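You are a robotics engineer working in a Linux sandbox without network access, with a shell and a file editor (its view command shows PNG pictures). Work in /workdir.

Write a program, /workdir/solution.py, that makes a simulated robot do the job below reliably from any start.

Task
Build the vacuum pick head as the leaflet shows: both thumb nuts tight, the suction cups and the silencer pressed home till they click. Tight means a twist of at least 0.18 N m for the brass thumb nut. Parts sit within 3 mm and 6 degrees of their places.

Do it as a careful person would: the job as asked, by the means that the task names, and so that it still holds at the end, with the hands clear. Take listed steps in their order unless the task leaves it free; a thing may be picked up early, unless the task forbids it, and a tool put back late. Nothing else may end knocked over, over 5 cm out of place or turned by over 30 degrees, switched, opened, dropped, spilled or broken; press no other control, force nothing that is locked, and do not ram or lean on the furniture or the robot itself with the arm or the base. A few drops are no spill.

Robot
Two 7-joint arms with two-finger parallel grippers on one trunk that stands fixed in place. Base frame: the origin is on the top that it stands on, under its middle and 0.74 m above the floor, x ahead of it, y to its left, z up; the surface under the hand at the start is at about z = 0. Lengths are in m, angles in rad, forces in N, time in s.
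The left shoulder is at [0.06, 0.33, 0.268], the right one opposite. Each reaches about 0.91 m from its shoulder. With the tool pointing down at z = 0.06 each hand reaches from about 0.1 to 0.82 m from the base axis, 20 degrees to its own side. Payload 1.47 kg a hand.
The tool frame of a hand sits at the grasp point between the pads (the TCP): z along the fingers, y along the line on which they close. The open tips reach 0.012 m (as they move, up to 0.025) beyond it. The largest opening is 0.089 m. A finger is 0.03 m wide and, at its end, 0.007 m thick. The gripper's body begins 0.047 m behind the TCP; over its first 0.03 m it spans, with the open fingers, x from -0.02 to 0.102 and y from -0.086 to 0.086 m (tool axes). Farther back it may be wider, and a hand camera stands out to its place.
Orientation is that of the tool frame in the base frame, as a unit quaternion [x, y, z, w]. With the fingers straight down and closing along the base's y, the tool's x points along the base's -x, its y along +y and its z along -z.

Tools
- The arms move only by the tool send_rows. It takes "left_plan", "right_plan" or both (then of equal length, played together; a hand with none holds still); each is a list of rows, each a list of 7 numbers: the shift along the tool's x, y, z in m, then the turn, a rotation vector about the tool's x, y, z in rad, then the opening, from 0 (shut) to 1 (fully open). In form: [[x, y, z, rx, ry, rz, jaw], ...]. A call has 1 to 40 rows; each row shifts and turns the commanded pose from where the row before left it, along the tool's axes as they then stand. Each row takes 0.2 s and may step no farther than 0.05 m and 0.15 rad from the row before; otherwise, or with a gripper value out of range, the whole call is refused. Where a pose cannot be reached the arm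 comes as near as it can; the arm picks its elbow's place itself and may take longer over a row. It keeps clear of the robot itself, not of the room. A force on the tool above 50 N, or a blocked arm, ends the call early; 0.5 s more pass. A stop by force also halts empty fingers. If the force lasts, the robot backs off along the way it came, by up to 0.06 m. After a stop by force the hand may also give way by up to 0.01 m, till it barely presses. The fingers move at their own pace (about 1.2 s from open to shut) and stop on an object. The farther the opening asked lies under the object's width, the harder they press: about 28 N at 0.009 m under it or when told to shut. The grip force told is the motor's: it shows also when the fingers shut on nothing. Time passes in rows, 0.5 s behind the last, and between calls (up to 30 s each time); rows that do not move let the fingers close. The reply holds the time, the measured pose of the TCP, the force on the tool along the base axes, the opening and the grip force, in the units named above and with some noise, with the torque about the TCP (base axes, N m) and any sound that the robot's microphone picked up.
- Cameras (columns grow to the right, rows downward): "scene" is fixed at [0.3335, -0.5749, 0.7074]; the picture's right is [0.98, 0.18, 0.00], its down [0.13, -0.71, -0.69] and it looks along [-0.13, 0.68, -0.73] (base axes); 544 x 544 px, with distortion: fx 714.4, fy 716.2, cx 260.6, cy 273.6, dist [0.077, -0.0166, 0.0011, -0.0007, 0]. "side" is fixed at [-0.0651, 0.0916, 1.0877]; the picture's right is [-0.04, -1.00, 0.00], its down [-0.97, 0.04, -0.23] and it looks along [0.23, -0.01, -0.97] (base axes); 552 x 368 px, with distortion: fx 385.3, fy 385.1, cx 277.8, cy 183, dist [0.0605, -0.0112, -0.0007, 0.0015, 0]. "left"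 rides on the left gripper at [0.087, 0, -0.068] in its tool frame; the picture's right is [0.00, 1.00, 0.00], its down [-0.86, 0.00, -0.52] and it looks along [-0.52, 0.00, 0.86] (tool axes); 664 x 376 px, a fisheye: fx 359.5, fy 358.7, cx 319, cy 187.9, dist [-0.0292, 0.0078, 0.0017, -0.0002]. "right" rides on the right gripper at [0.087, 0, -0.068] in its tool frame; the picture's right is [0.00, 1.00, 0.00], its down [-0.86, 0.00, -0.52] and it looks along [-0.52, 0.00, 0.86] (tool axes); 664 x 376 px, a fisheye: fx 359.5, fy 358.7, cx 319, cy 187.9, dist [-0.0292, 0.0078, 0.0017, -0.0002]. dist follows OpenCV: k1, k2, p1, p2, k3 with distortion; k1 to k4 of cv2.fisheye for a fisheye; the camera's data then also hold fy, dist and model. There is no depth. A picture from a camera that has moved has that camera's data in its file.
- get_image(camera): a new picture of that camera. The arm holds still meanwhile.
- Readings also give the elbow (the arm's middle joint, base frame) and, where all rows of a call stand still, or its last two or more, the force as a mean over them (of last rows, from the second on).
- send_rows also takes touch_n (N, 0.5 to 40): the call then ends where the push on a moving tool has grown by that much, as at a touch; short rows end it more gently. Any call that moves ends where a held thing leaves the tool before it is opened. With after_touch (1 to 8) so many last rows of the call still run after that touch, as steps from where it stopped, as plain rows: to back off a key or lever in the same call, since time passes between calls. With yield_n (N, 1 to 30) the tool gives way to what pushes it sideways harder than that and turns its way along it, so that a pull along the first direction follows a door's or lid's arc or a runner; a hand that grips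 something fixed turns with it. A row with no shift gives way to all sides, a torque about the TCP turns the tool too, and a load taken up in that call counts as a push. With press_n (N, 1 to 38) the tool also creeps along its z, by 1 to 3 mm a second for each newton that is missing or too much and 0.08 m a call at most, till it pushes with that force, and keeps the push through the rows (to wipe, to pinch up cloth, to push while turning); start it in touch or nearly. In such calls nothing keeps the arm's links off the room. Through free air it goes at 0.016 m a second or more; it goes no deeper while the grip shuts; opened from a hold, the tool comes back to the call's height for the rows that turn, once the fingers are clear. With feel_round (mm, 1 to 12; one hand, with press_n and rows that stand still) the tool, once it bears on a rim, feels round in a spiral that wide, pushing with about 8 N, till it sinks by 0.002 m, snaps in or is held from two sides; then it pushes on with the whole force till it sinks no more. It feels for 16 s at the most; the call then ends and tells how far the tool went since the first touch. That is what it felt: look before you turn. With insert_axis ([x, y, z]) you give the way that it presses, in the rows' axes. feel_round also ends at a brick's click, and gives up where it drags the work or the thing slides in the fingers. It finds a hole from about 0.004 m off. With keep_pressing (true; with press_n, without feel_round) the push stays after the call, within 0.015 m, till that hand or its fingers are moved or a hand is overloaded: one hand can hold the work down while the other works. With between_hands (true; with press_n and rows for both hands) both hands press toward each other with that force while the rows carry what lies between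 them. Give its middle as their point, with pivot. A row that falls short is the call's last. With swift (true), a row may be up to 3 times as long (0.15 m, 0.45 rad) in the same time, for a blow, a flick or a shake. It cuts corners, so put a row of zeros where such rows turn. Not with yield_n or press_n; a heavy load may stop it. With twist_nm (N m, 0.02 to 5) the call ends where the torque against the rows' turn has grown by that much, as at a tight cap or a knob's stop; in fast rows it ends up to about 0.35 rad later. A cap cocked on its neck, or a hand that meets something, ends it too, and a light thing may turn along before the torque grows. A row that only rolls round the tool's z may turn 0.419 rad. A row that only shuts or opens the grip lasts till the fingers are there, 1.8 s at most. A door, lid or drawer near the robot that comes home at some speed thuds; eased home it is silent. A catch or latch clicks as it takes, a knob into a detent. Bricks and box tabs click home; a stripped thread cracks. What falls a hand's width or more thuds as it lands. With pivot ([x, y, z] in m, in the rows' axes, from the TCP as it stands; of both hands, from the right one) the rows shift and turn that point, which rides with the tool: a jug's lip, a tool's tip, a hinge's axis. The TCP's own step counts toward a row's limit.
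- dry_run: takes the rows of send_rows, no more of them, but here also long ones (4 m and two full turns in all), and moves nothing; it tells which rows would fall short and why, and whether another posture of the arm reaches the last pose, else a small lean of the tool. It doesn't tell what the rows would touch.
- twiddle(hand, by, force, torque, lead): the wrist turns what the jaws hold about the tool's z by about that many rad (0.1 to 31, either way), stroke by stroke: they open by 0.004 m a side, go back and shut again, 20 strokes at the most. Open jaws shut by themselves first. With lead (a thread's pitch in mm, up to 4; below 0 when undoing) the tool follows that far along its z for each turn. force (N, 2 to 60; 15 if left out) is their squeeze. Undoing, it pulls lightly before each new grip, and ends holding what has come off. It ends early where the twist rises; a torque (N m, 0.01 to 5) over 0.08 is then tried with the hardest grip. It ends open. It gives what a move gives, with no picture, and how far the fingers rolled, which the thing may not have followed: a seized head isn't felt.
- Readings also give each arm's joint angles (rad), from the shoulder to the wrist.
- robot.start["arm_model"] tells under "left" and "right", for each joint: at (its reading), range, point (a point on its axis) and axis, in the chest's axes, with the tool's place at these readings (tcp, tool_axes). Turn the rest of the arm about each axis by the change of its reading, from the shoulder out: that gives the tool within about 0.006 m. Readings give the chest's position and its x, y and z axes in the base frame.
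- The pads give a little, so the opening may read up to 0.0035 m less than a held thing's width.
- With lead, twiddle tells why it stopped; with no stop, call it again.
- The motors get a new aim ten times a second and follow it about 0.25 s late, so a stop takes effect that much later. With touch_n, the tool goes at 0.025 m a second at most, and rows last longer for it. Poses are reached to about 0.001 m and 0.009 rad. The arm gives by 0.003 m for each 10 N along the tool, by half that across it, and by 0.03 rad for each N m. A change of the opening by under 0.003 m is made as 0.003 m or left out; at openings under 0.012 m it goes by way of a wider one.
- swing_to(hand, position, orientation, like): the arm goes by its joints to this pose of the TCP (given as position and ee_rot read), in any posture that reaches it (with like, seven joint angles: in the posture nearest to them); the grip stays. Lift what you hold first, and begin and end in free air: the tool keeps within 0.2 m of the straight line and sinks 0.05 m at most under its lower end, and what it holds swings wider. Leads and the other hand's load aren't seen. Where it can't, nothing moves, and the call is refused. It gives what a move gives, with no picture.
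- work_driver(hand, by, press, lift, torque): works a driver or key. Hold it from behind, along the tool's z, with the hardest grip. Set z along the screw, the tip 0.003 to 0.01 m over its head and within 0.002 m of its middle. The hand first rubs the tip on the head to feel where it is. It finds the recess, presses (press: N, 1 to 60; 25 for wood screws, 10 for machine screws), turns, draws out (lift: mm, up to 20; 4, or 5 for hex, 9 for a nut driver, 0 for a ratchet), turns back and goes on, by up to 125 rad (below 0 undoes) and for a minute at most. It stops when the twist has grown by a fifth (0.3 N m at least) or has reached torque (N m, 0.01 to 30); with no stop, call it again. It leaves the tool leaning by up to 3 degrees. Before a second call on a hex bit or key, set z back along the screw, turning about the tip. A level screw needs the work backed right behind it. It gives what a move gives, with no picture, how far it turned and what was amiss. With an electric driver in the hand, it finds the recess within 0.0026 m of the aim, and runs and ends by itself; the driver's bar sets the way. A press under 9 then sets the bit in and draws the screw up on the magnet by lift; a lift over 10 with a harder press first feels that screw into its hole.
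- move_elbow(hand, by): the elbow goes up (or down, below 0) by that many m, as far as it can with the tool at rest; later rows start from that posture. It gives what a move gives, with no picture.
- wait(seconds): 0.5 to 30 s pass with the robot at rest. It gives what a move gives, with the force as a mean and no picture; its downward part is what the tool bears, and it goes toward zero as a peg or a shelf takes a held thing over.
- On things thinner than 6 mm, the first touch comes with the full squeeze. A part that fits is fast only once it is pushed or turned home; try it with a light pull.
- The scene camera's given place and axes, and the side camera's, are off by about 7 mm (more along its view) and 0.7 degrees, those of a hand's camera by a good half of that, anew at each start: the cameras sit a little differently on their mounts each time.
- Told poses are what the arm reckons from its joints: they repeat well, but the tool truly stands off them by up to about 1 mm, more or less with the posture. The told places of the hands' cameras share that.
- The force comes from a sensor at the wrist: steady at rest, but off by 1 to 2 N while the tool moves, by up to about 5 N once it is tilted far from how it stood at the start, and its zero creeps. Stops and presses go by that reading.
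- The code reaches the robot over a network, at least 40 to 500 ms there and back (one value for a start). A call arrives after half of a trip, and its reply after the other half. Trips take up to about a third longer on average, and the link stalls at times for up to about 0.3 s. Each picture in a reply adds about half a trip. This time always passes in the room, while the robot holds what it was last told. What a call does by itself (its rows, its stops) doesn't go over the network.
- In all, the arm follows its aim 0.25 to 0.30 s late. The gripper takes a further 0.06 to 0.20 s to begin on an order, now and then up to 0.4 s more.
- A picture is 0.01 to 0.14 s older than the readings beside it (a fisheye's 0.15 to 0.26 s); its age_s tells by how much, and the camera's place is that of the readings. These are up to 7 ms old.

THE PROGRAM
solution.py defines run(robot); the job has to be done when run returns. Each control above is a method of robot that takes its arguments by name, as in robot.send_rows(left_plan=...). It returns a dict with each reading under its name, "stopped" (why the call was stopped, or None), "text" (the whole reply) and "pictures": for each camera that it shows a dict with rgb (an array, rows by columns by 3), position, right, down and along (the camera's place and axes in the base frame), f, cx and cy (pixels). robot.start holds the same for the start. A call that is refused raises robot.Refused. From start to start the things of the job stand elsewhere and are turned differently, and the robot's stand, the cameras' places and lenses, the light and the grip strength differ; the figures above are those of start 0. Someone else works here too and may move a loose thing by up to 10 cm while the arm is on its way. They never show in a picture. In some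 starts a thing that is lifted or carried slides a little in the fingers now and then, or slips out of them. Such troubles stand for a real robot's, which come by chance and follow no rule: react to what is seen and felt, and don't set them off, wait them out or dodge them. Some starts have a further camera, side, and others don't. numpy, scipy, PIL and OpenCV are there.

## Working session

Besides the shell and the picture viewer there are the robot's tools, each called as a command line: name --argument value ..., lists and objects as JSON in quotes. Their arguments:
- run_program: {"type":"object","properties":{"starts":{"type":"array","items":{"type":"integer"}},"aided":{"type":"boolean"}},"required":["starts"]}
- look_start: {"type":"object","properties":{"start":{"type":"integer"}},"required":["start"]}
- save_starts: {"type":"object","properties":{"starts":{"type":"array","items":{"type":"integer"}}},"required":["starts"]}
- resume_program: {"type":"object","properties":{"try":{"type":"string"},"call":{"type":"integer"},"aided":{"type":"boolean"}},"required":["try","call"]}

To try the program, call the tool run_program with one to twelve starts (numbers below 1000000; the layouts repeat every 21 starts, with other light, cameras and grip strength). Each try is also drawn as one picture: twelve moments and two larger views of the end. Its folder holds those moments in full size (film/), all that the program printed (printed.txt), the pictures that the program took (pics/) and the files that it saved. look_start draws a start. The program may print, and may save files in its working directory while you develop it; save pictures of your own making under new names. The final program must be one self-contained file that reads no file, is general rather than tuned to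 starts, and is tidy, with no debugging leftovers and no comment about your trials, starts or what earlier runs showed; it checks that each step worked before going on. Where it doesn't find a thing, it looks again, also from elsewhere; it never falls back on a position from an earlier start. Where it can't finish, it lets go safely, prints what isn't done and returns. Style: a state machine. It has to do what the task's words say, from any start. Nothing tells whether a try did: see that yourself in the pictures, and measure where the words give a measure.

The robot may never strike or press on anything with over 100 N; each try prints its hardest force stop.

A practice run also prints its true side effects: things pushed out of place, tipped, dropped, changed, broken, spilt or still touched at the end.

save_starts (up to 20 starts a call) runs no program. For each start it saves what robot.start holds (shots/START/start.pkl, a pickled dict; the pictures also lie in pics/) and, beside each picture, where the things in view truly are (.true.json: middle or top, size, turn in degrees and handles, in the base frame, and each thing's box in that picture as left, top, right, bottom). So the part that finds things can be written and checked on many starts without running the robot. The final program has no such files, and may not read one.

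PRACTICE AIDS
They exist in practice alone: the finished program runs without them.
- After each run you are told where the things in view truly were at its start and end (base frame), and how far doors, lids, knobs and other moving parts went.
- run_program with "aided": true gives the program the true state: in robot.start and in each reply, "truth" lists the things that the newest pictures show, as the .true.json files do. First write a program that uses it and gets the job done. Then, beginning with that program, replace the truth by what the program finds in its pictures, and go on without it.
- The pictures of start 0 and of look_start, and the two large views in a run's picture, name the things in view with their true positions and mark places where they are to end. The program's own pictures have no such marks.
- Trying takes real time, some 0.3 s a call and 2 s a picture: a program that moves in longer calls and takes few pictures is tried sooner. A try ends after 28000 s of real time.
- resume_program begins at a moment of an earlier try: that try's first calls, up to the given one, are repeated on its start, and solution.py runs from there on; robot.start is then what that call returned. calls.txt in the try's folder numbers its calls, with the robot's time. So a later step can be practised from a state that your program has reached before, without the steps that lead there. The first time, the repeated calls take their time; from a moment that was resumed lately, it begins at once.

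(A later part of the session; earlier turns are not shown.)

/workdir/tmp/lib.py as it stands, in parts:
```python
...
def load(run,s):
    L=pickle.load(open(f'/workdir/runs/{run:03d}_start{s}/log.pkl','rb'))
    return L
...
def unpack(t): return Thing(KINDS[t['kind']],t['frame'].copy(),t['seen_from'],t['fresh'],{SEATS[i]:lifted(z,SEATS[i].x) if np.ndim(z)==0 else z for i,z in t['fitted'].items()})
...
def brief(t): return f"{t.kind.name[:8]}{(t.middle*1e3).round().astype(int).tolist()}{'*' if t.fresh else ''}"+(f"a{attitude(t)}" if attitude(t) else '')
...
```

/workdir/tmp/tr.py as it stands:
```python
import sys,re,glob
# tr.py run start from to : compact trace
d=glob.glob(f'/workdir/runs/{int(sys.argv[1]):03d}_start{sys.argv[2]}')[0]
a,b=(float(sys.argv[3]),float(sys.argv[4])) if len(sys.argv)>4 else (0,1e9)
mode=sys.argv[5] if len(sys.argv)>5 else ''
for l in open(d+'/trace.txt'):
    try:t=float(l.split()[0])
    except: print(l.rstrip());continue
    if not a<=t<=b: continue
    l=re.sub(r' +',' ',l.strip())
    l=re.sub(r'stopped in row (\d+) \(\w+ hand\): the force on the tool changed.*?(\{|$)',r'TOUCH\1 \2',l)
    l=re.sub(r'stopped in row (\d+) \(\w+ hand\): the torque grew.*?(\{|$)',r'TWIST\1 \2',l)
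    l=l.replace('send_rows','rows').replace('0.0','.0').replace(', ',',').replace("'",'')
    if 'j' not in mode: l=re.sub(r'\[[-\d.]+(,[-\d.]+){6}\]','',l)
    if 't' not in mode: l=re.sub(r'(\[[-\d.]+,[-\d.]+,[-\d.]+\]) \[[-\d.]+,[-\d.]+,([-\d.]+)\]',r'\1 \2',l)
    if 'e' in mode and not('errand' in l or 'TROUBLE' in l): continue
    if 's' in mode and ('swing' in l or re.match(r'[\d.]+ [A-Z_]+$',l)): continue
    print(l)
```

```bash
cd /workdir/tmp && export OMP_NUM_THREADS=1 && python tr.py 030 170 235 330 t | cut -c1-150 | head -60; python tr.py 030 170 860 890 t | cut -c1-150 | head -30
```

```text
235.1 rows l 4 [0.3771 -0.1052 0.1168] [0.1,0.3,-0.5] [-.01,.03,.0] .0283 
235.1 CARRY
236.2 swing_to l 0 [0.4694 -.0403 0.1522] [0.3,-0.3,-0.5] [.03,.07,-.01] .0283 
237.4 picture 21
237.4 INSERT
240.3 rows l 4 [0.4713 -.0385 .0867] [0.3,-0.1,-0.2] [.02,.06,-.01] .0283 
242.6 rows l 7 {touch_n: 3} [0.4705 -.0383 .0753] [0.3,0.1,0.2] [.03,.08,.0] .0283  TOUCH7 
242.6 SCREW
243.5 rows l 1 {twist_nm: 0.12} [0.4705 -.0383 .0753] [.0,-0.1,0.2] [.0,.05,.0] .0283 
244.8 rows l 1 [0.4705 -.0383 .0752] [0.2,.0,0.2] [.01,.04,-.01] .0372 
245.8 rows l 1 [0.4701 -.0388 .0751] [0.3,-0.1,-0.1] [.01,.06,.0] .0372 
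247.3 rows l 1 [0.4705 -.0384 .0751] [0.3,-0.3,.0] [.05,.05,-.01] .0275 
248.2 rows l 1 {twist_nm: 0.12} [0.4704 -.0384 .0750] [-0.1,-0.5,0.1] [.02,.06,.01] .0275 
249.5 rows l 1 [0.4705 -.0384 .0750] [0.2,-0.1,.0] [.02,.04,.0] .0367 
250.6 rows l 1 [0.4707 -.0384 .0749] [0.3,-0.4,0.3] [.07,.07,-.01] .0367 
252.1 rows l 1 [0.4705 -.0384 .0750] [-0.1,.0,0.5] [.07,.08,.0] .0283 
253.0 rows l 1 {twist_nm: 0.12} [0.4705 -.0384 .0749] [-0.3,-0.2,0.4] [-.01,.03,.02] .0283 
254.1 rows l 1 [0.4705 -.0384 .0749] [0.1,0.1,0.2] [-.01,.03,.0] .0372 
255.1 rows l 1 [0.4705 -.0386 .0748] [0.4,-0.3,0.2] [.05,.09,.0] .0372 
256.8 rows l 1 [0.4703 -.0386 .0758] [0.4,-0.2,0.5] [.04,.08,.0] .0279 
257.7 rows l 1 {twist_nm: 0.12} [0.4703 -.0385 .0757] [-0.7,0.2,2.7] [.03,.08,.03] .0279 
258.8 rows l 1 [0.4704 -.0381 .0752] [0.5,-0.3,0.3] [.05,.08,.01] .0372 
259.9 rows l 1 [0.4705 -.0382 .0749] [.0,-0.1,0.2] [.01,.01,.0] .0372 
261.2 rows l 1 [0.4706 -.0383 .0750] [0.2,-0.2,0.2] [.03,.03,.0] .0279 
262.1 rows l 1 {twist_nm: 0.12} [0.4706 -.0383 .0750] [0.3,-0.4,0.1] [.0,0.1,.02] .0279 
263.2 rows l 1 [0.4706 -.0383 .0749] [0.5,.0,-0.1] [.01,.08,.0] .0372 
264.2 rows l 1 [0.4701 -.0390 .0749] [.0,-0.2,0.2] [.04,.01,-.01] .0372 
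265.6 rows l 1 [0.4704 -.0385 .0749] [-0.1,0.1,0.5] [.03,.03,-.01] .0279 
266.5 rows l 1 {twist_nm: 0.12} [0.4703 -.0385 .0748] [-0.2,-0.2,0.2] [.0,.04,.03] .0279 
267.8 rows l 1 [0.4703 -.0385 .0748] [0.1,.0,0.1] [.0,.03,.0] .0372 
268.8 rows l 1 [0.4706 -.0389 .0748] [0.3,-0.3,0.1] [.05,.06,.0] .0372 
270.3 rows l 1 [0.4707 -.0381 .0747] [.0,0.3,0.3] [.01,.06,.01] .0279 
271.2 rows l 1 {twist_nm: 0.12} [0.4708 -.0381 .0746] [.0,-0.3,0.3] [.0,.04,.01] .0279 
272.5 rows l 1 [0.4708 -.0381 .0746] [0.3,.0,0.3] [.0,.05,.0] .0372 
273.5 rows l 1 [0.4704 -.0385 .0745] [0.2,-0.1,.0] [.02,.04,.0] .0372 
275.0 rows l 1 [0.4705 -.0383 .0745] [-0.3,0.4,0.1] [.02,.06,.01] .0279 
275.9 rows l 1 {twist_nm: 0.12} [0.4705 -.0383 .0744] [-0.4,-0.3,0.1] [.01,.0,.02] .0279 
277.2 rows l 1 [0.4705 -.0383 .0744] [0.1,-0.2,0.1] [.03,.03,.0] .0372 
278.2 rows l 1 [0.4702 -.0387 .0741] [0.1,-0.1,0.1] [.02,.03,.0] .0372 
279.7 rows l 1 [0.4704 -.0385 .0741] [-0.2,0.1,0.1] [.02,.04,.01] .0279 
280.6 rows l 1 {twist_nm: 0.12} [0.4704 -.0384 .0740] [-0.5,-0.4,.0] [.02,.01,.02] .0279 
281.9 rows l 1 [0.4704 -.0384 .0740] [-0.1,-0.3,0.1] [.04,.0,.01] .0372 
282.9 rows l 1 [0.4708 -.0382 .0749] [0.1,-0.1,0.1] [.01,.02,.0] .0372 
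284.4 rows l 1 [0.4706 -.0381 .0749] [-1.1,0.8,0.3] [.04,.04,.0] .0279 
285.3 rows l 1 {twist_nm: 0.12} [0.4706 -.0382 .0749] [-0.5,.0,0.3] [-.01,.02,-.01] .0279 
286.6 rows l 1 [0.4706 -.0381 .0748] [0.1,0.1,0.3] [-.01,.02,-.01] .0372 
287.6 rows l 1 [0.4700 -.0387 .0746] [0.1,.0,.0] [.0,.02,.0] .0372 
289.1 rows l 1 [0.4701 -.0384 .0746] [.0,.0,0.1] [.02,.04,.01] .0275 
29.0 rows l 1 {twist_nm: 0.12} [0.4701 -.0384 .0746] [.0,-0.6,0.1] [.06,.05,.01] .0275 
291.3 rows l 1 [0.4701 -.0384 .0745] [0.3,-0.3,0.1] [.07,.05,.0] .0367 
292.3 rows l 1 [0.4707 -.0382 .0745] [0.2,-0.1,-0.2] [.02,.04,.0] .0367 
293.8 rows l 1 [0.4704 -.0382 .0744] [-0.5,0.3,0.3] [.06,.06,.01] .0283 
294.7 rows l 1 {twist_nm: 0.12} [0.4704 -.0382 .0743] [-0.3,-0.5,0.2] [.03,.06,.02] .0283 
296.0 rows l 1 [0.4704 -.0382 .0743] [0.2,-0.2,0.2] [.03,.04,-.01] .0372 
297.0 rows l 1 [0.4708 -.0383 .0743] [0.2,-0.1,.0] [.02,.04,.0] .0372 
298.5 rows l 1 [0.4704 -.0381 .0741] [-0.1,0.1,0.3] [.01,.05,.02] .0275 
299.4 rows l 1 {twist_nm: 0.12} [0.4705 -.0382 .0741] [.0,-0.6,0.4] [.03,.04,.01] .0275 
300.7 rows l 1 [0.4705 -.0381 .0740] [0.2,-0.1,0.2] [.03,.03,.0] .0367 
301.8 rows l 1 [0.4705 -.0382 .0741] [0.5,.0,0.3] [.01,.09,.03] .0367 
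303.1 rows l 1 [0.4706 -.0379 .0740] [-0.3,0.2,0.8] [.07,.07,-.01] .0283 
860.2 rows l 1 [0.4702 -.0375 .0617] [-0.6,0.7,0.6] [.05,0.1,.01] .0279 
861.2 rows l 1 {twist_nm: 0.12} [0.4703 -.0377 .0617] [0.5,0.4,0.2] [.04,0.11,-.01] .0279 
862.5 rows l 1 [0.4704 -.0380 .0618] [0.7,-0.3,0.2] [.04,0.11,.0] .0372 
863.4 rows l 1 [0.4712 -.0374 .0617] [0.6,-0.2,0.2] [.03,.09,.0] .0372 
864.9 rows l 1 [0.4703 -.0377 .0618] [-0.6,0.6,0.4] [.07,0.1,.0] .0275 
865.9 rows l 1 {twist_nm: 0.12} [0.4704 -.0378 .0618] [0.1,0.7,0.5] [.01,.08,-.01] .0273 
867.2 rows l 1 [0.4704 -.0381 .0619] [0.5,-0.1,0.5] [.02,.09,.01] .0376 
868.1 rows l 1 [0.4709 -.0373 .0617] [0.8,.0,0.4] [.01,0.12,.0] .0376 
869.4 rows l 1 [0.4703 -.0376 .0615] [-0.5,0.6,0.8] [.07,0.14,.01] .0279 
870.4 rows l 1 {twist_nm: 0.12} [0.4704 -.0378 .0615] [0.2,0.3,0.5] [.05,0.1,.02] .0279 
871.7 rows l 1 [0.4705 -.0380 .0616] [0.6,-0.3,0.4] [.04,.09,.01] .0372 
872.6 rows l 1 [0.4710 -.0374 .0615] [0.4,-0.2,0.4] [.04,.06,.01] .0372 
874.1 rows l 1 [0.4701 -.0376 .0613] [-0.9,0.8,1.0] [.04,.09,.02] .0275 
875.3 rows l 2 {twist_nm: 0.12} [0.4702 -.0378 .0613] [0.2,.0,0.3] [.04,.05,.07] .0275 
876.6 rows l 1 [0.4703 -.0380 .0614] [0.5,-0.3,0.3] [.04,.08,.01] .0363 
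877.5 rows l 1 [0.4706 -.0377 .0613] [0.3,-0.2,0.5] [.04,.06,.01] .0363 
879.0 rows l 1 [0.4700 -.0378 .0613] [-1.1,1.0,0.9] [.05,.08,.02] .0279 
880.2 rows l 2 {twist_nm: 0.12} [0.4702 -.0377 .0612] [0.3,0.1,0.5] [.05,.08,-.04] .0275  TWIST2 
881.5 rows l 3 [0.4702 -.0377 .0612] [0.1,-0.3,0.3] [0.11,.02,0.28] .0275 
882.9 rows l 3 [0.4702 -.0378 .0612] [0.4,0.4,1.2] [0.18,0.19,0.37] .0275 
882.9 RELEASE
882.9 off thumb nut 1 tight [0.1,-0.6,6.6]
884.2 rows l 1 [0.4702 -.0378 .0612] [0.8,.0,0.2] [.0,0.12,.0] .0437 
885.7 rows l 4 [0.4698 -.0383 0.1461] [0.5,-0.2,0.2] [.05,.09,.0] .0437 
886.9 picture 22
886.9 CHOOSE
886.9 errand right thumb nut att 0 -> thumb nut 2 tight cost 3.8 open .044 lean 0 [.0363 0.1861 .0319] [0.4203 -0.2256 .0353] cpu 0.8
886.9 APPROACH
```

```bash
cd /workdir/tmp && export OMP_NUM_THREADS=1 && python - <<'EOF'
from lib import *
L=load(30,170)
for i,l in enumerate(L):
    if i<37: continue
    c=[(t['centre'],t['yaw']) for t in l['truth'] if 'suction' in t['name'] and t['centre'][2]<.04]
    sn=l.get('after') or l['before']
    if i<75: print(i,l['read']['clock'],l['cam'][0],c,[brief(unpack(t)) for t in sn['things'] if t['kind']=='suction cup'])
EOF
python tr.py 030 170 1148 1226 t | cut -c1-150 | head -70
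```

```text
37 1138.0 r [([0.071, 0.107, 0.012], 89.0)] ['suction [72, 107, 12]']
38 1147.7 r [([0.071, 0.107, 0.012], 89.0)] ['suction [71, 107, 12]*']
39 1158.9 r [([0.028, 0.239, 0.007], 9.0)] ['suction [29, 238, 8]*a1']
40 1164.0 r [([0.028, 0.239, 0.007], 9.0)] ['suction [29, 239, 8]*a1']
41 1191.1 r [([0.019, 0.24, 0.007], 9.0)] ['suction [19, 239, 8]*a1']
42 1199.7 r [([0.019, 0.24, 0.007], 9.0)] ['suction [19, 240, 8]*a1']
43 1223.0 r [([0.015, 0.239, 0.007], -3.0)] ['suction [29, 191, 8]a1', 'suction [15, 240, 8]*a1']
44 1245.8 l [([0.015, 0.239, 0.007], -3.0)] ['suction [15, 239, 8]*a1']
45 1250.0 l [([0.015, 0.239, 0.007], -3.0)] ['suction [15, 240, 8]*a1']
46 1274.6 l [([0.008, 0.244, 0.007], -4.0)] ['suction [8, 244, 8]*a1']
47 1278.1 l [([0.008, 0.244, 0.007], -4.0)] ['suction [8, 244, 8]*a1']
48 1303.5 l [([0.015, 0.251, 0.007], -16.0)] ['suction [15, 251, 8]*a1']
49 1308.4 l [([0.015, 0.251, 0.007], -16.0)] ['suction [15, 251, 8]*a1']
50 1313.2 l [([0.015, 0.251, 0.007], -16.0)] ['suction [16, 251, 8]*a1']
51 1318.3 l [([0.015, 0.251, 0.007], -16.0)] ['suction [15, 251, 8]*a1']
52 1323.3 l [([0.015, 0.251, 0.007], -16.0)] ['suction [15, 251, 8]*a1']
53 1328.7 l [([0.015, 0.251, 0.007], -16.0)] ['suction [15, 251, 8]*a1']
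54 1333.8 l [([0.015, 0.251, 0.007], -16.0)] ['suction [16, 251, 8]*a1']
55 1338.8 l [([0.015, 0.251, 0.007], -16.0)] ['suction [16, 251, 7]*a1']
56 1343.5 l [([0.015, 0.251, 0.007], -16.0)] ['suction [15, 251, 8]*a1']
57 1347.2 l [([0.015, 0.251, 0.007], -16.0)] ['suction [16, 251, 8]*a1']
58 1353.8 l [([0.015, 0.251, 0.007], -16.0)] ['suction [16, 251, 8]*a1']
59 1375.8 r [([0.015, 0.251, 0.007], -16.0)] ['suction [15, 251, 8]*a1']
60 1401.7 r [([0.008, 0.252, 0.007], -6.0)] ['suction [25, 202, 8]a1', 'suction [8, 252, 8]*a1']
61 1407.1 r [([0.008, 0.252, 0.007], -6.0)] ['suction [8, 252, 8]*a1']
62 1427.4 l [([0.008, 0.252, 0.007], -6.0)] ['suction [8, 252, 8]*a1']
63 1446.7 r [([0.008, 0.252, 0.007], -6.0)] ['suction [8, 253, 8]*a1']
64 1475.1 r [([0.015, 0.252, 0.007], -9.0)] ['suction [18, 204, 8]a1', 'suction [16, 253, 8]*a1']
65 1480.8 r [([0.015, 0.252, 0.007], -9.0)] ['suction [16, 252, 8]*a1']
66 1501.6 l [([0.015, 0.252, 0.007], -9.0)] ['suction [16, 252, 8]*a1']
67 1507.8 l [([0.015, 0.252, 0.007], -9.0)] ['suction [16, 252, 8]*a1']
68 1515.8 l [([0.015, 0.252, 0.007], -9.0)] ['suction [16, 252, 8]a1']
69 1527.4 l [([0.015, 0.252, 0.007], -9.0)] ['suction [16, 252, 8]*a1']
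70 1533.9 l [([0.015, 0.252, 0.007], -9.0)] ['suction [15, 252, 8]*a1']
71 1556.6 r [([0.015, 0.252, 0.007], -9.0)] ['suction [15, 253, 8]*a1']
72 1581.5 r [([0.014, 0.254, 0.007], -17.0)] ['suction [25, 204, 8]a1', 'suction [13, 255, 8]*a1']
73 1604.9 l [([0.014, 0.254, 0.007], -17.0)] ['suction [14, 253, 8]*a1']
74 1628.7 r [([0.014, 0.254, 0.007], -17.0)] ['suction [14, 255, 8]*a1']
115.0 rows r 4 [.0671 0.1150 .0525] [1.3,-0.6,-0.4] [.08,0.18,-.01] .0304 
1151.9 rows r 6 {touch_n: 4} [.0694 0.1095 .0334] [1.4,-0.7,-0.6] [.09,0.2,.0] .0304 
1153.5 rows r 1 [.0692 0.1099 .0337] [1.2,-0.5,-0.3] [.06,0.18,.0] .0145 
1155.0 rows r 4 [.0639 0.1192 0.1174] [1.2,-0.8,-0.7] [.08,0.17,-.01] .0  stopped in row 4 (right hand): the held thing left the tool; the commanded p
1155.0 TROUBLE GRASP a move was cut short
1155.0 RECOVER
1157.7 rows r 1 [.0640 0.1192 0.1173] [1.2,-0.7,-0.6] [.09,0.16,.0] .0309 
1158.9 picture 39
1158.9 CHOOSE
1158.9 errand right suction cup att 1 -> DRAG cost -2.2 open .030 lean -30 [.0365 0.2288 .0427] [.0409 0.1766 .0075] cpu 0.5
1158.9 APPROACH
1161.8 swing_to r 0 [.0493 0.2130 0.1221] [0.9,-0.8,-0.8] [0.15,0.15,.03] .0309 
1162.8 rows r 1 [.0490 0.2130 0.1221] [0.9,-0.7,-0.8] [0.15,0.15,.02] .0309 
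1164.0 picture 40
1164.0 CHOOSE
1164.0 errand right suction cup att 1 -> DRAG cost -2.4 open .030 lean -30 [.0361 0.2295 .0427] [.0405 0.1773 .0075] cpu 0.5
1164.0 DRAG
1166.3 rows r 1 [.0489 0.2130 0.1232] [1.3,-0.8,-0.7] [0.14,0.21,.05] .0 
1168.2 rows r 4 [.0367 0.2293 .0576] [1.1,-1.0,-1.1] [0.19,0.2,.01] .0 
1171.2 rows r 15 {touch_n: 3} [.0365 0.2295 .0405] [1.1,-0.8,-1.0] [0.15,0.21,.04] .0  TOUCH11 
1172.1 rows r 1 [.0373 0.2298 .0399] [1.7,-1.1,1.9] [0.12,0.2,.04] .0 
1173.0 rows r 1 [.0373 0.2300 .0397] [1.8,-1.4,2.7] [0.11,0.19,.04] .0 
1174.0 rows r 1 [.0375 0.2302 .0395] [1.8,-2.0,4.3] [0.11,0.14,.01] .0 
1175.3 rows r 3 {touch_n: 15} [.0383 0.2196 .0368] [1.0,-0.8,-1.1] [0.18,0.19,.01] .0 
1176.8 rows r 5 {touch_n: 3} [.0385 0.2195 .0340] [1.1,-1.0,-0.8] [0.17,0.2,.03] .0  TOUCH4 
1177.7 rows r 1 [.0392 0.2195 .0336] [1.6,-1.9,2.1] [0.16,0.18,.02] .0 
1178.6 rows r 1 [.0392 0.2196 .0336] [1.5,-1.9,2.7] [0.19,0.16,.0] .0 
1179.6 rows r 1 [.0394 0.2198 .0334] [1.7,-2.4,4.1] [0.18,0.18,.01] .0 
1180.9 rows r 3 {touch_n: 15} [.0401 0.2094 .0301] [0.9,-0.8,-1.1] [0.17,0.17,.01] .0 
1181.8 rows r 1 [.0402 0.2097 .0293] [0.8,-0.9,-0.8] [0.16,0.16,.0] .0 
1182.7 rows r 1 [.0403 0.2096 .0288] [0.9,-1.3,0.2] [0.16,0.17,.01] .0 
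1184.1 rows r 3 {touch_n: 15} [.0430 0.1994 .0289] [0.8,-0.9,-1.0] [0.18,0.15,.01] .0 
1185.4 rows r 3 {touch_n: 15} [.0446 0.1905 .0286] [0.9,-0.8,-0.7] [0.17,0.17,.02] .0 
1186.9 rows r 3 {touch_n: 15} [.0468 0.1806 .0287] [0.9,.0,0.6] [0.18,0.18,.03] .0 
1188.4 rows r 4 [.0488 0.2136 0.1222] [0.6,-0.8,-1.1] [0.15,0.14,.01] .0 
1189.9 rows r 1 [.0492 0.2138 0.1225] [1.0,-0.9,-1.0] [0.16,0.18,.02] .03 
1191.1 picture 41
1191.1 CHOOSE
1191.1 errand right suction cup att 1 -> DRAG cost -1.1 open .030 lean 45 [.0300 0.2267 .0421] [.0313 0.1780 .0075] cpu 0.5
1191.1 APPROACH
1197.0 swing_to r 0 [.0498 0.1200 0.1855] [0.6,-0.8,-1.0] [0.17,0.15,-.01] .03 
1198.4 swing_to r 0 [.0484 0.2044 0.1152] [1.0,-0.8,-1.1] [0.18,0.18,.03] .03 
1199.7 picture 42
1199.7 CHOOSE
1199.7 errand right suction cup att 1 -> DRAG cost -1.6 open .030 lean 45 [.0302 0.2275 .0421] [.0315 0.1786 .0075] cpu 0.5
1199.7 DRAG
1202.0 rows r 1 [.0484 0.2047 0.1157] [0.8,-0.8,-1.1] [0.18,0.17,.01] .0 
1203.8 rows r 4 [.0302 0.2272 .0568] [1.1,-0.6,-1.0] [0.15,0.2,.06] .0 
1206.6 rows r 15 {touch_n: 3} [.0308 0.2279 .0410] [0.9,-0.8,-0.4] [0.17,0.16,.01] .0  TOUCH11 
1207.5 rows r 1 [.0305 0.2279 .0407] [1.8,-1.2,2.5] [0.16,0.18,.02] .0 
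1208.4 rows r 1 [.0312 0.2278 .0404] [1.9,-2.1,2.9] [0.16,0.17,.02] .0 
1209.3 rows r 1 [.0314 0.2278 .0401] [2.4,-2.1,4.3] [0.15,0.17,.02] .0 
1210.7 rows r 3 {touch_n: 15} [.0312 0.2172 .0373] [0.8,-0.7,-1.2] [0.17,0.17,.02] .0 
1212.4 rows r 5 {touch_n: 3} [.0320 0.2175 .0291] [1.2,-0.8,0.5] [0.16,0.2,.04] .0 
1213.3 rows r 1 [.0325 0.2176 .0285] [1.5,-1.0,1.7] [0.17,0.2,.03] .0 
1214.7 rows r 3 {touch_n: 15} [.0336 0.2088 .0280] [0.5,0.8,1.3] [0.23,0.21,.0] .0 
1216.0 rows r 3 {touch_n: 15} [.0355 0.1988 .0279] [0.6,0.9,1.8] [0.27,0.23,.01] .0 
1217.3 rows r 3 {touch_n: 15} [.0378 0.1886 .0282] [0.9,1.4,2.0] [0.23,0.25,.05] .0 
1218.6 rows r 3 {touch_n: 15} [.0391 0.1794 .0278] [0.5,1.2,2.3] [0.21,0.2,.01] .0 
1220.3 rows r 4 [.0480 0.2060 0.1150] [1.0,-0.6,-1.2] [0.18,0.2,.03] .0 
1221.8 rows r 1 [.0477 0.2059 0.1149] [0.9,-0.8,-1.3] [0.2,0.2,.02] .03 
1223.0 picture 43
1223.0 CHOOSE
1223.0 errand left suction cup att 1 -> aside cost 11.5 open .031 lean -30 [.0291 0.1906 .0339] [0.3200 .0075 .0075] cpu 0.8
1223.0 APPROACH
1226.0 swing_to r 0 [.0494 0.1195 0.3302] [0.9,-0.6,-1.0] [0.15,0.17,.03] .03 
```

```bash
cd /workdir && sed -n 272,326p dev/d_plan.py; grep -n "grips(" dev/*.py | grep -v x_; cat tmp/t60.py tmp/t21.py; cat tmp/smoke.py | head -80
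```

```text
            costs[live] = self.toll(space, way, opening, finger_beads(kind.width))
        return costs

    def picks(self, thing, hand, opening, over):
        """Errands that take a thing in one grasp: the best, or one for each hold that comes of it."""
        spins = HALF_TURNS if attitude(thing) == 1 else spins_of(thing.kind)
        floor = 0.0003 if thing in self.world.things else MANIFOLD.top + 0.002
        tools = above(stance(thing) @ spins @ over, thing.kind.width, floor)
        holds = inverse(tools) @ (thing.frame if spins is HALF_TURNS else
                                  stance(thing) @ spins @ resting(thing.kind, attitude(thing)))
        if (Solids([(thing.kind, holds[0])]).distance(BODY_BEADS[:, :3]) - BODY_BEADS[:, 3]).min() < 0.004:
            return []
        space, slide = self.space(hand, self.world.without(thing)), escape(thing)
        costs = self.work_toll(space, tools, thing.kind, opening, slide=slide)
        live = np.isfinite(costs)
        if live.any() and min(apart(column, thing) for column in COLUMNS) < 0.05:
            laden = self.toll(space, [withdrawn(shifted(tools[live], slide))], thing.kind.width,
                              place_beads(holds[0], thing.beads()))
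            costs[live] = np.maximum(costs[live], laden)
        return [Errand(hand, thing, opening, tools[n], holds[n], cost=costs[n])
                for n in np.argsort(costs)[:2 if spins is HALF_TURNS else 1] if np.isfinite(costs[n])]

    def deliver(self, errand, targets, costs, seat=None):
        """An errand completed by the cheapest of some targets; its cost is inf if its hold allows none."""
        if not len(targets):
            return replace(errand, cost=np.inf)
        space, kind = self.space(errand.hand, self.world.without(errand.thing)), errand.thing.kind
        if not (seat or kind.round):  # fingers that reach below a flat part let it go a little above the table
            drops = np.clip(-lowest_corner(targets @ inverse(errand.hold), kind.width) - 0.001, 0, 0.007)
            targets, costs = shifted(targets, drops[:, None] * UP), costs + 200 * drops
        costs = costs + self.work_toll(space, targets @ inverse(errand.hold), kind, errand.opening, seat)
        return replace(errand, target=targets[np.argmin(costs)], seat=seat, cost=errand.cost + costs.min())

    def errand(self, thing, offer, seat=None):
        """The cheapest errand that brings a thing to a target that is on offer for its hand, or None."""
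        best, limit, offer = None, np.inf, functools.cache(offer)
        for cost, opening, over in grasps(thing):
            if seat and abs(over[0, 3]) > 0.045:
                continue
            for hand in sorted(HANDS, key=lambda hand: hand != self.arm.hand):
                least = cost + (0.5 if hand == self.arm.hand else 3.0)
                for pick in self.picks(thing, hand, opening, over) if least < limit else []:
                    if cost + pick.cost + np.min(offer(hand)[1], initial=np.inf) < limit:
                        errand = self.deliver(replace(pick, cost=cost + pick.cost), *offer(hand), seat)
                        if errand.cost < limit:
                            best, limit = errand, errand.cost
        return best

    def ease(self, hand, points):
        """How freely an upright hand works at some points of the table, from 0 (not at all) to 1."""
        space = self.space(hand, self.world.of_kind(EASEL))
        radius = np.linalg.norm(points[..., :2] - base_of(hand), axis=-1)
        room = np.minimum(*(space.room(points * [1, 1, 0] + z * UP, 0.13) for z in (0.12, 0.22)))
        return np.clip(np.min([(radius - .21) / .06, (.71 - radius) / .1, (room - .05) / .08], axis=0), 0, 1)

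dev/e_arms.py:145:    def grips(self, kind):
dev/f_job.py:118:        if self.holding and not self.arm.grips(self.errand.thing.kind):
dev/f_job.py:270:        if not arm.grips(kind):
dev/f_job.py:385:            if not arm.grips(NUT):
dev/f_job.py:411:        if self.holding and not arm.grips(self.errand.thing.kind):
from lib import *
for a in sys.argv[1:]:
    run,s,i=a.split(':');L=load(int(run),s);i=int(i);p,w,arm=planner_at(L,i);sn=L[i]['after']
    m=w.of_kind(MANIFOLD)[0];todo=SEATS[len(SEATS)-sn['todo']:];t0=time.time();e=p.next_errand(m,todo)
    print(a,L[i]['read']['clock'],sn['held'] and 'HELD',[brief(t)+f' roll {np.degrees(np.arcsin(t.frame[2,1])):.0f}' for t in w.of_kind(GASKET,PLATE)],e and (e.hand,e.thing.kind.name,e.seat and e.seat.name,e.hold is None,round(e.cost,1),e.target[:3,3].round(3)),round(time.time()-t0,1))
exec(open('tmp/lib.py').read())
W={**pickle.load(open('tmp/w0.pkl','rb')),**pickle.load(open('tmp/w1.pkl','rb'))}
K={k.name:k for k in NAMES.values()}
class A: pass
def MOD(w):
    m=os.environ.get('MOD')
    if m:
        k,q=K[m.split(':')[0]],int(m.split(':')[1]);t=w.of_kind(k)[0];t.frame=flat(*t.middle[:2],1.0)@resting(k,q)
def world_of(s):
    w=World.__new__(World);w.edges=W[s]['edges'];w.missing=[];w.lost_at={};w.things=[Thing(K[n],f,d) for n,f,d in W[s]['things']];return w
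def drawmap(w,title,marks=()):
    S=370;im=np.full((330,660,3),(70,110,70),np.uint8);P=lambda p:(int(330-p[1]*S),int(250-p[0]*S))
    yy,xx=np.mgrid[:330,:660];im[w.inland(np.dstack([(250-yy)/S,(330-xx)/S]))<0]=40
    for y in(0.33,-0.33): cv2.circle(im,P((0.06,y)),int(0.063*S),(230,230,230),-1)
    col={FILTER:(200,230,240),GASKET:(0,0,255),PLATE:(160,160,160),NUT:(0,140,200),CUP:(255,100,0),SILENCER:(0,255,255),EASEL:(255,200,255),BOARD:(255,255,255),REST:(200,200,100),MANIFOLD:(0,0,0)}
    for t in sorted(w.things,key=lambda t:t.middle[2]):
        for pl,(hx,hy,hz,c) in t.kind.solids[:3 if t.kind is REST else 1]:
            cv2.fillPoly(im,[np.array([P(p) for p in carry(t.frame@pl,[(hx,hy,0),(hx,-hy,0),(-hx,-hy,0),(-hx,hy,0)])])],col[t.kind])
    for a,b,k in marks:
        cv2.arrowedLine(im,P(a[:3,3]),P(b[:3,3]),(255,0,255),1,tipLength=.05)
        if not k.round: cv2.polylines(im,[np.array([P(p) for p in carry(b,np.array([(1,1,0),(1,-1,0),(-1,-1,0),(-1,1,0)])*[k.half_length,k.width/2,0])])],True,col[k],2)
    cv2.putText(im,title,(5,15),0,.5,(255,255,255),1);return im
def sim(s,verbose=False):
    w=world_of(s);MOD(w);p=Planner(w,None);arms={h:A() for h in HANDS}
    for h,a in arms.items(): a.hand=h;a.tool=parked(h);a.joints=posture(h,a.tool)[0]
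    a=p.arm=arms[W[s]['hand']];a.joints=np.array(W[s]['joints']);a.tool=arm_at(a.hand,a.joints)[0]
    out=[];sw=0;marks=[];t0=time.time();man=w.of_kind(MANIFOLD)[0];w0=world_of(s)
    def go(a,T,op,load=NO_LOAD,gone=()):
        nonlocal sw
        way=p.space(a.hand,w.without(*gone)).route(a.joints,T,op,load);sw+=len(way);a.joints=way[-1];a.tool=T
    try:
        for n in range(30):
            todo=[x for x in SEATS if x not in man.fitted]
            if not todo: break
            if not w.of_kind(todo[0].kind): out.append('NO '+todo[0].kind.name);man.fitted[todo[0]]=todo[0].place;continue
            t=time.time();e=p.next_errand(man,todo);t=time.time()-t
            if not e: raise Trouble('no errand')
            if e.hold is None: out.append('DRAG '+e.thing.kind.name);e.thing.frame=e.target;continue
            if e.hand!=p.arm.hand: go(p.arm,parked(p.arm.hand),.03);p.arm=arms[e.hand]
            a=p.arm;go(a,withdrawn(e.pick),e.opening)
            go(a,withdrawn(e.place),e.thing.kind.width,place_beads(e.hold,e.thing.beads()),[e.thing])
            l=np.degrees(np.arcsin(e.pick[2,0]))
            out.append(f"{e.hand[0].upper()}{e.thing.kind.name.split()[-1][:3]}{'' if e.seat else '*'}{'' if abs(l)<3 else '@%.0f'%l}{'n' if e.opening-e.thing.kind.width<.01 else ''}"+(f":{e.cost:.0f}" if e.cost>4.5 else ''))
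            if verbose: print(out[-1],e.cost,e.pick[:3,3].round(3),e.target[:3,3].round(3),round(t,2))
            if e.seat: w.things.remove(e.thing);man.fitted[e.seat]=e.seat.place;p.tried=[]
            else: marks.append((e.thing.frame,e.target,e.thing.kind));e.thing.frame=e.target;e.thing.frame=stance(e.thing) if aslant(e.thing) else flat(*e.thing.middle[:2],yaw_of(e.target@about(1,-np.pi/2)))@resting(NUT,1) if e.thing.kind is NUT and attitude(e.thing)==1 else e.target
    except Trouble as t: out.append('TROUBLE '+str(t))
    print(s%21,f'{time.time()-t0:.0f}s n={len(out)} sw={sw}',' '.join(out));return drawmap(w0,str(s%21),marks)
if __name__=='__main__':
    S=[int(a)+21 for a in sys.argv[2:]];ims=[sim(s,len(S)==1) for s in S];mont(ims,sys.argv[1],3)
# stand-in robot: runs the state machine with oracle sight and a toy contact model, to catch code errors
import sys
exec(open('tmp/t21.py').read().split("def drawmap")[0])
import traceback,random
class Fake:
    class Refused(Exception): pass
    def __init__(s,seed):
        s.r=random.Random(seed);s.T={h:parked(h) for h in HANDS};s.aim=dict(s.T);s.w={h:WIDEST for h in HANDS};s.job=None;s.n=0;s.heard=None;s.turned=0;s.slipped=False;s.p=float(os.environ.get('P',0));s.floor=None
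        s.start=s.reply()
    def reply(s,stop=None):
        d={'stopped':stop,'text':'every row is in reach','heard':s.heard};s.heard=None;s.n+=1
        for h in HANDS:
            T=s.aim[h].copy();f=np.zeros(3);j=s.job
            if j and j.arm.hand==h and s.level() is not None and T[2,3]<s.level(): f[2]=(s.level()-T[2,3])/.00045;T[2,3]=s.level()
            op=s.w[h] or (0 if s.slipped else j.errand.thing.kind.width)
            d.update({h+'_position':T[:3,3],h+'_ee_rot':Rotation.from_matrix(T[:3,:3]).as_quat(),h+'_joint angles':posture(h,T)[0],h+'_opening':op,h+'_force':f,h+'_wrist_torque':[0,0,.35*(s.turned>37)]})
            if f[2]>22 and s.floor is None and s.r.random()>s.p: d['heard']='snap'
        return d
    def level(s):
        j=s.job;e=j.errand
        if not(j.holding and e.target is not None and np.linalg.norm(e.place[:2,3]-s.aim[e.hand][:2,3])<.01): return None
        return e.place[2,3]+((e.seat.sunk if s.floor is None else e.seat.entry)-e.seat.home if e.seat else 0)
    def dry_run(s,**k): return s.reply()
    def wait(s,seconds): return s.reply()
    def swing_to(s,hand,position,orientation,like):
        if s.r.random()<s.p/3: raise s.Refused('no')
        s.aim[hand]=pose(position,Rotation.from_quat(orientation).as_rotvec());s.turned=0;s.floor=1 if s.r.random()<2*s.p else None
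        if s.job.holding and s.r.random()<s.p/3: s.slipped=True;return s.reply('left the tool')
        return s.reply()
    def send_rows(s,touch_n=None,twist_nm=None,feel_round=None,press_n=None,insert_axis=None,**k):
        (key,rows),=k.items();h=key.split('_')[0];assert 1<=len(rows)<=40,len(rows)
        for r in rows:
            assert np.linalg.norm(r[:3])<=.05 and(np.linalg.norm(r[3:6])<=.15 or np.linalg.norm(r[3:5])==0 and abs(r[5])<=.419) and 0<=r[6]<=1,r
            s.aim[h]=s.aim[h]@pose(r[:3],r[3:6]);s.w[h]=r[6]*WIDEST;s.slipped&=r[6]==0
            if r[6]==0 and r[5]>0: s.turned+=r[5]
            if twist_nm and s.turned>37: return s.reply('torque')
            if touch_n and s.level() is not None and s.aim[h][2,3]<s.level(): s.aim[h][2,3]=s.level();return s.reply('touch')
        if feel_round and s.r.random()>s.p: s.floor=None;s.aim[h][2,3]=s.level();return s.reply('sank')
        return s.reply()
def go(n):
    R=Fake(n);j=R.job=Job(R)
    def survey():
        j.world=world_of(n%21+21);j.planner=Planner(j.world,j.arm)
        for k,c in((NUT,2),(CUP,5)):
            for i in range(c-len(j.world.of_kind(k))): j.world.things.append(Thing(k,flat(.3,-.05*i-.1*(k is NUT))))
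        lose=j.world.lose
        def lose2(t):
            lose(t);j.world.missing=[];R.lost.append(Thing(t.kind,flat(.3,R.r.uniform(-.1,.1),1.)if t.kind is not MANIFOLD else flat(*t.frame[:2,3],yaw_of(t.frame))))
        R.lost=[];j.world.lose=lose2;j.world.check_seat=lambda *a:None
        return State.CHOOSE
    def look():
        j.view=A();j.view.tool=j.arm.tool;j.view.eye=j.arm.tool[:3,3];j.view.shows=lambda p,s:np.ones(len(p),bool)
        if j.state=='search': j.world.things+=R.lost;R.lost=[]
        for t in j.world.things+[j.errand.thing]: t.fresh=R.r.random()>R.p/4
        if j.todo and not j.todo[0].kind.round and j.manifold and j.todo[0] in j.manifold.fitted and R.r.random()>R.p: j.tick_off(j.todo[0])
    j.survey=survey;j.look=look
    for st in State:
        if st is State.END: continue
        def w(fn,name):
            def g():
                j.state=name
                try: return fn()
                except(Trouble,R.Refused): raise
                except Exception: traceback.print_exc();os._exit(1)
            return g
        setattr(j,st.name.lower(),w(getattr(j,st.name.lower()),st.name.lower()))
    j.run();print(n,'calls',R.n)
for a in sys.argv[1:]: go(int(a))
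```

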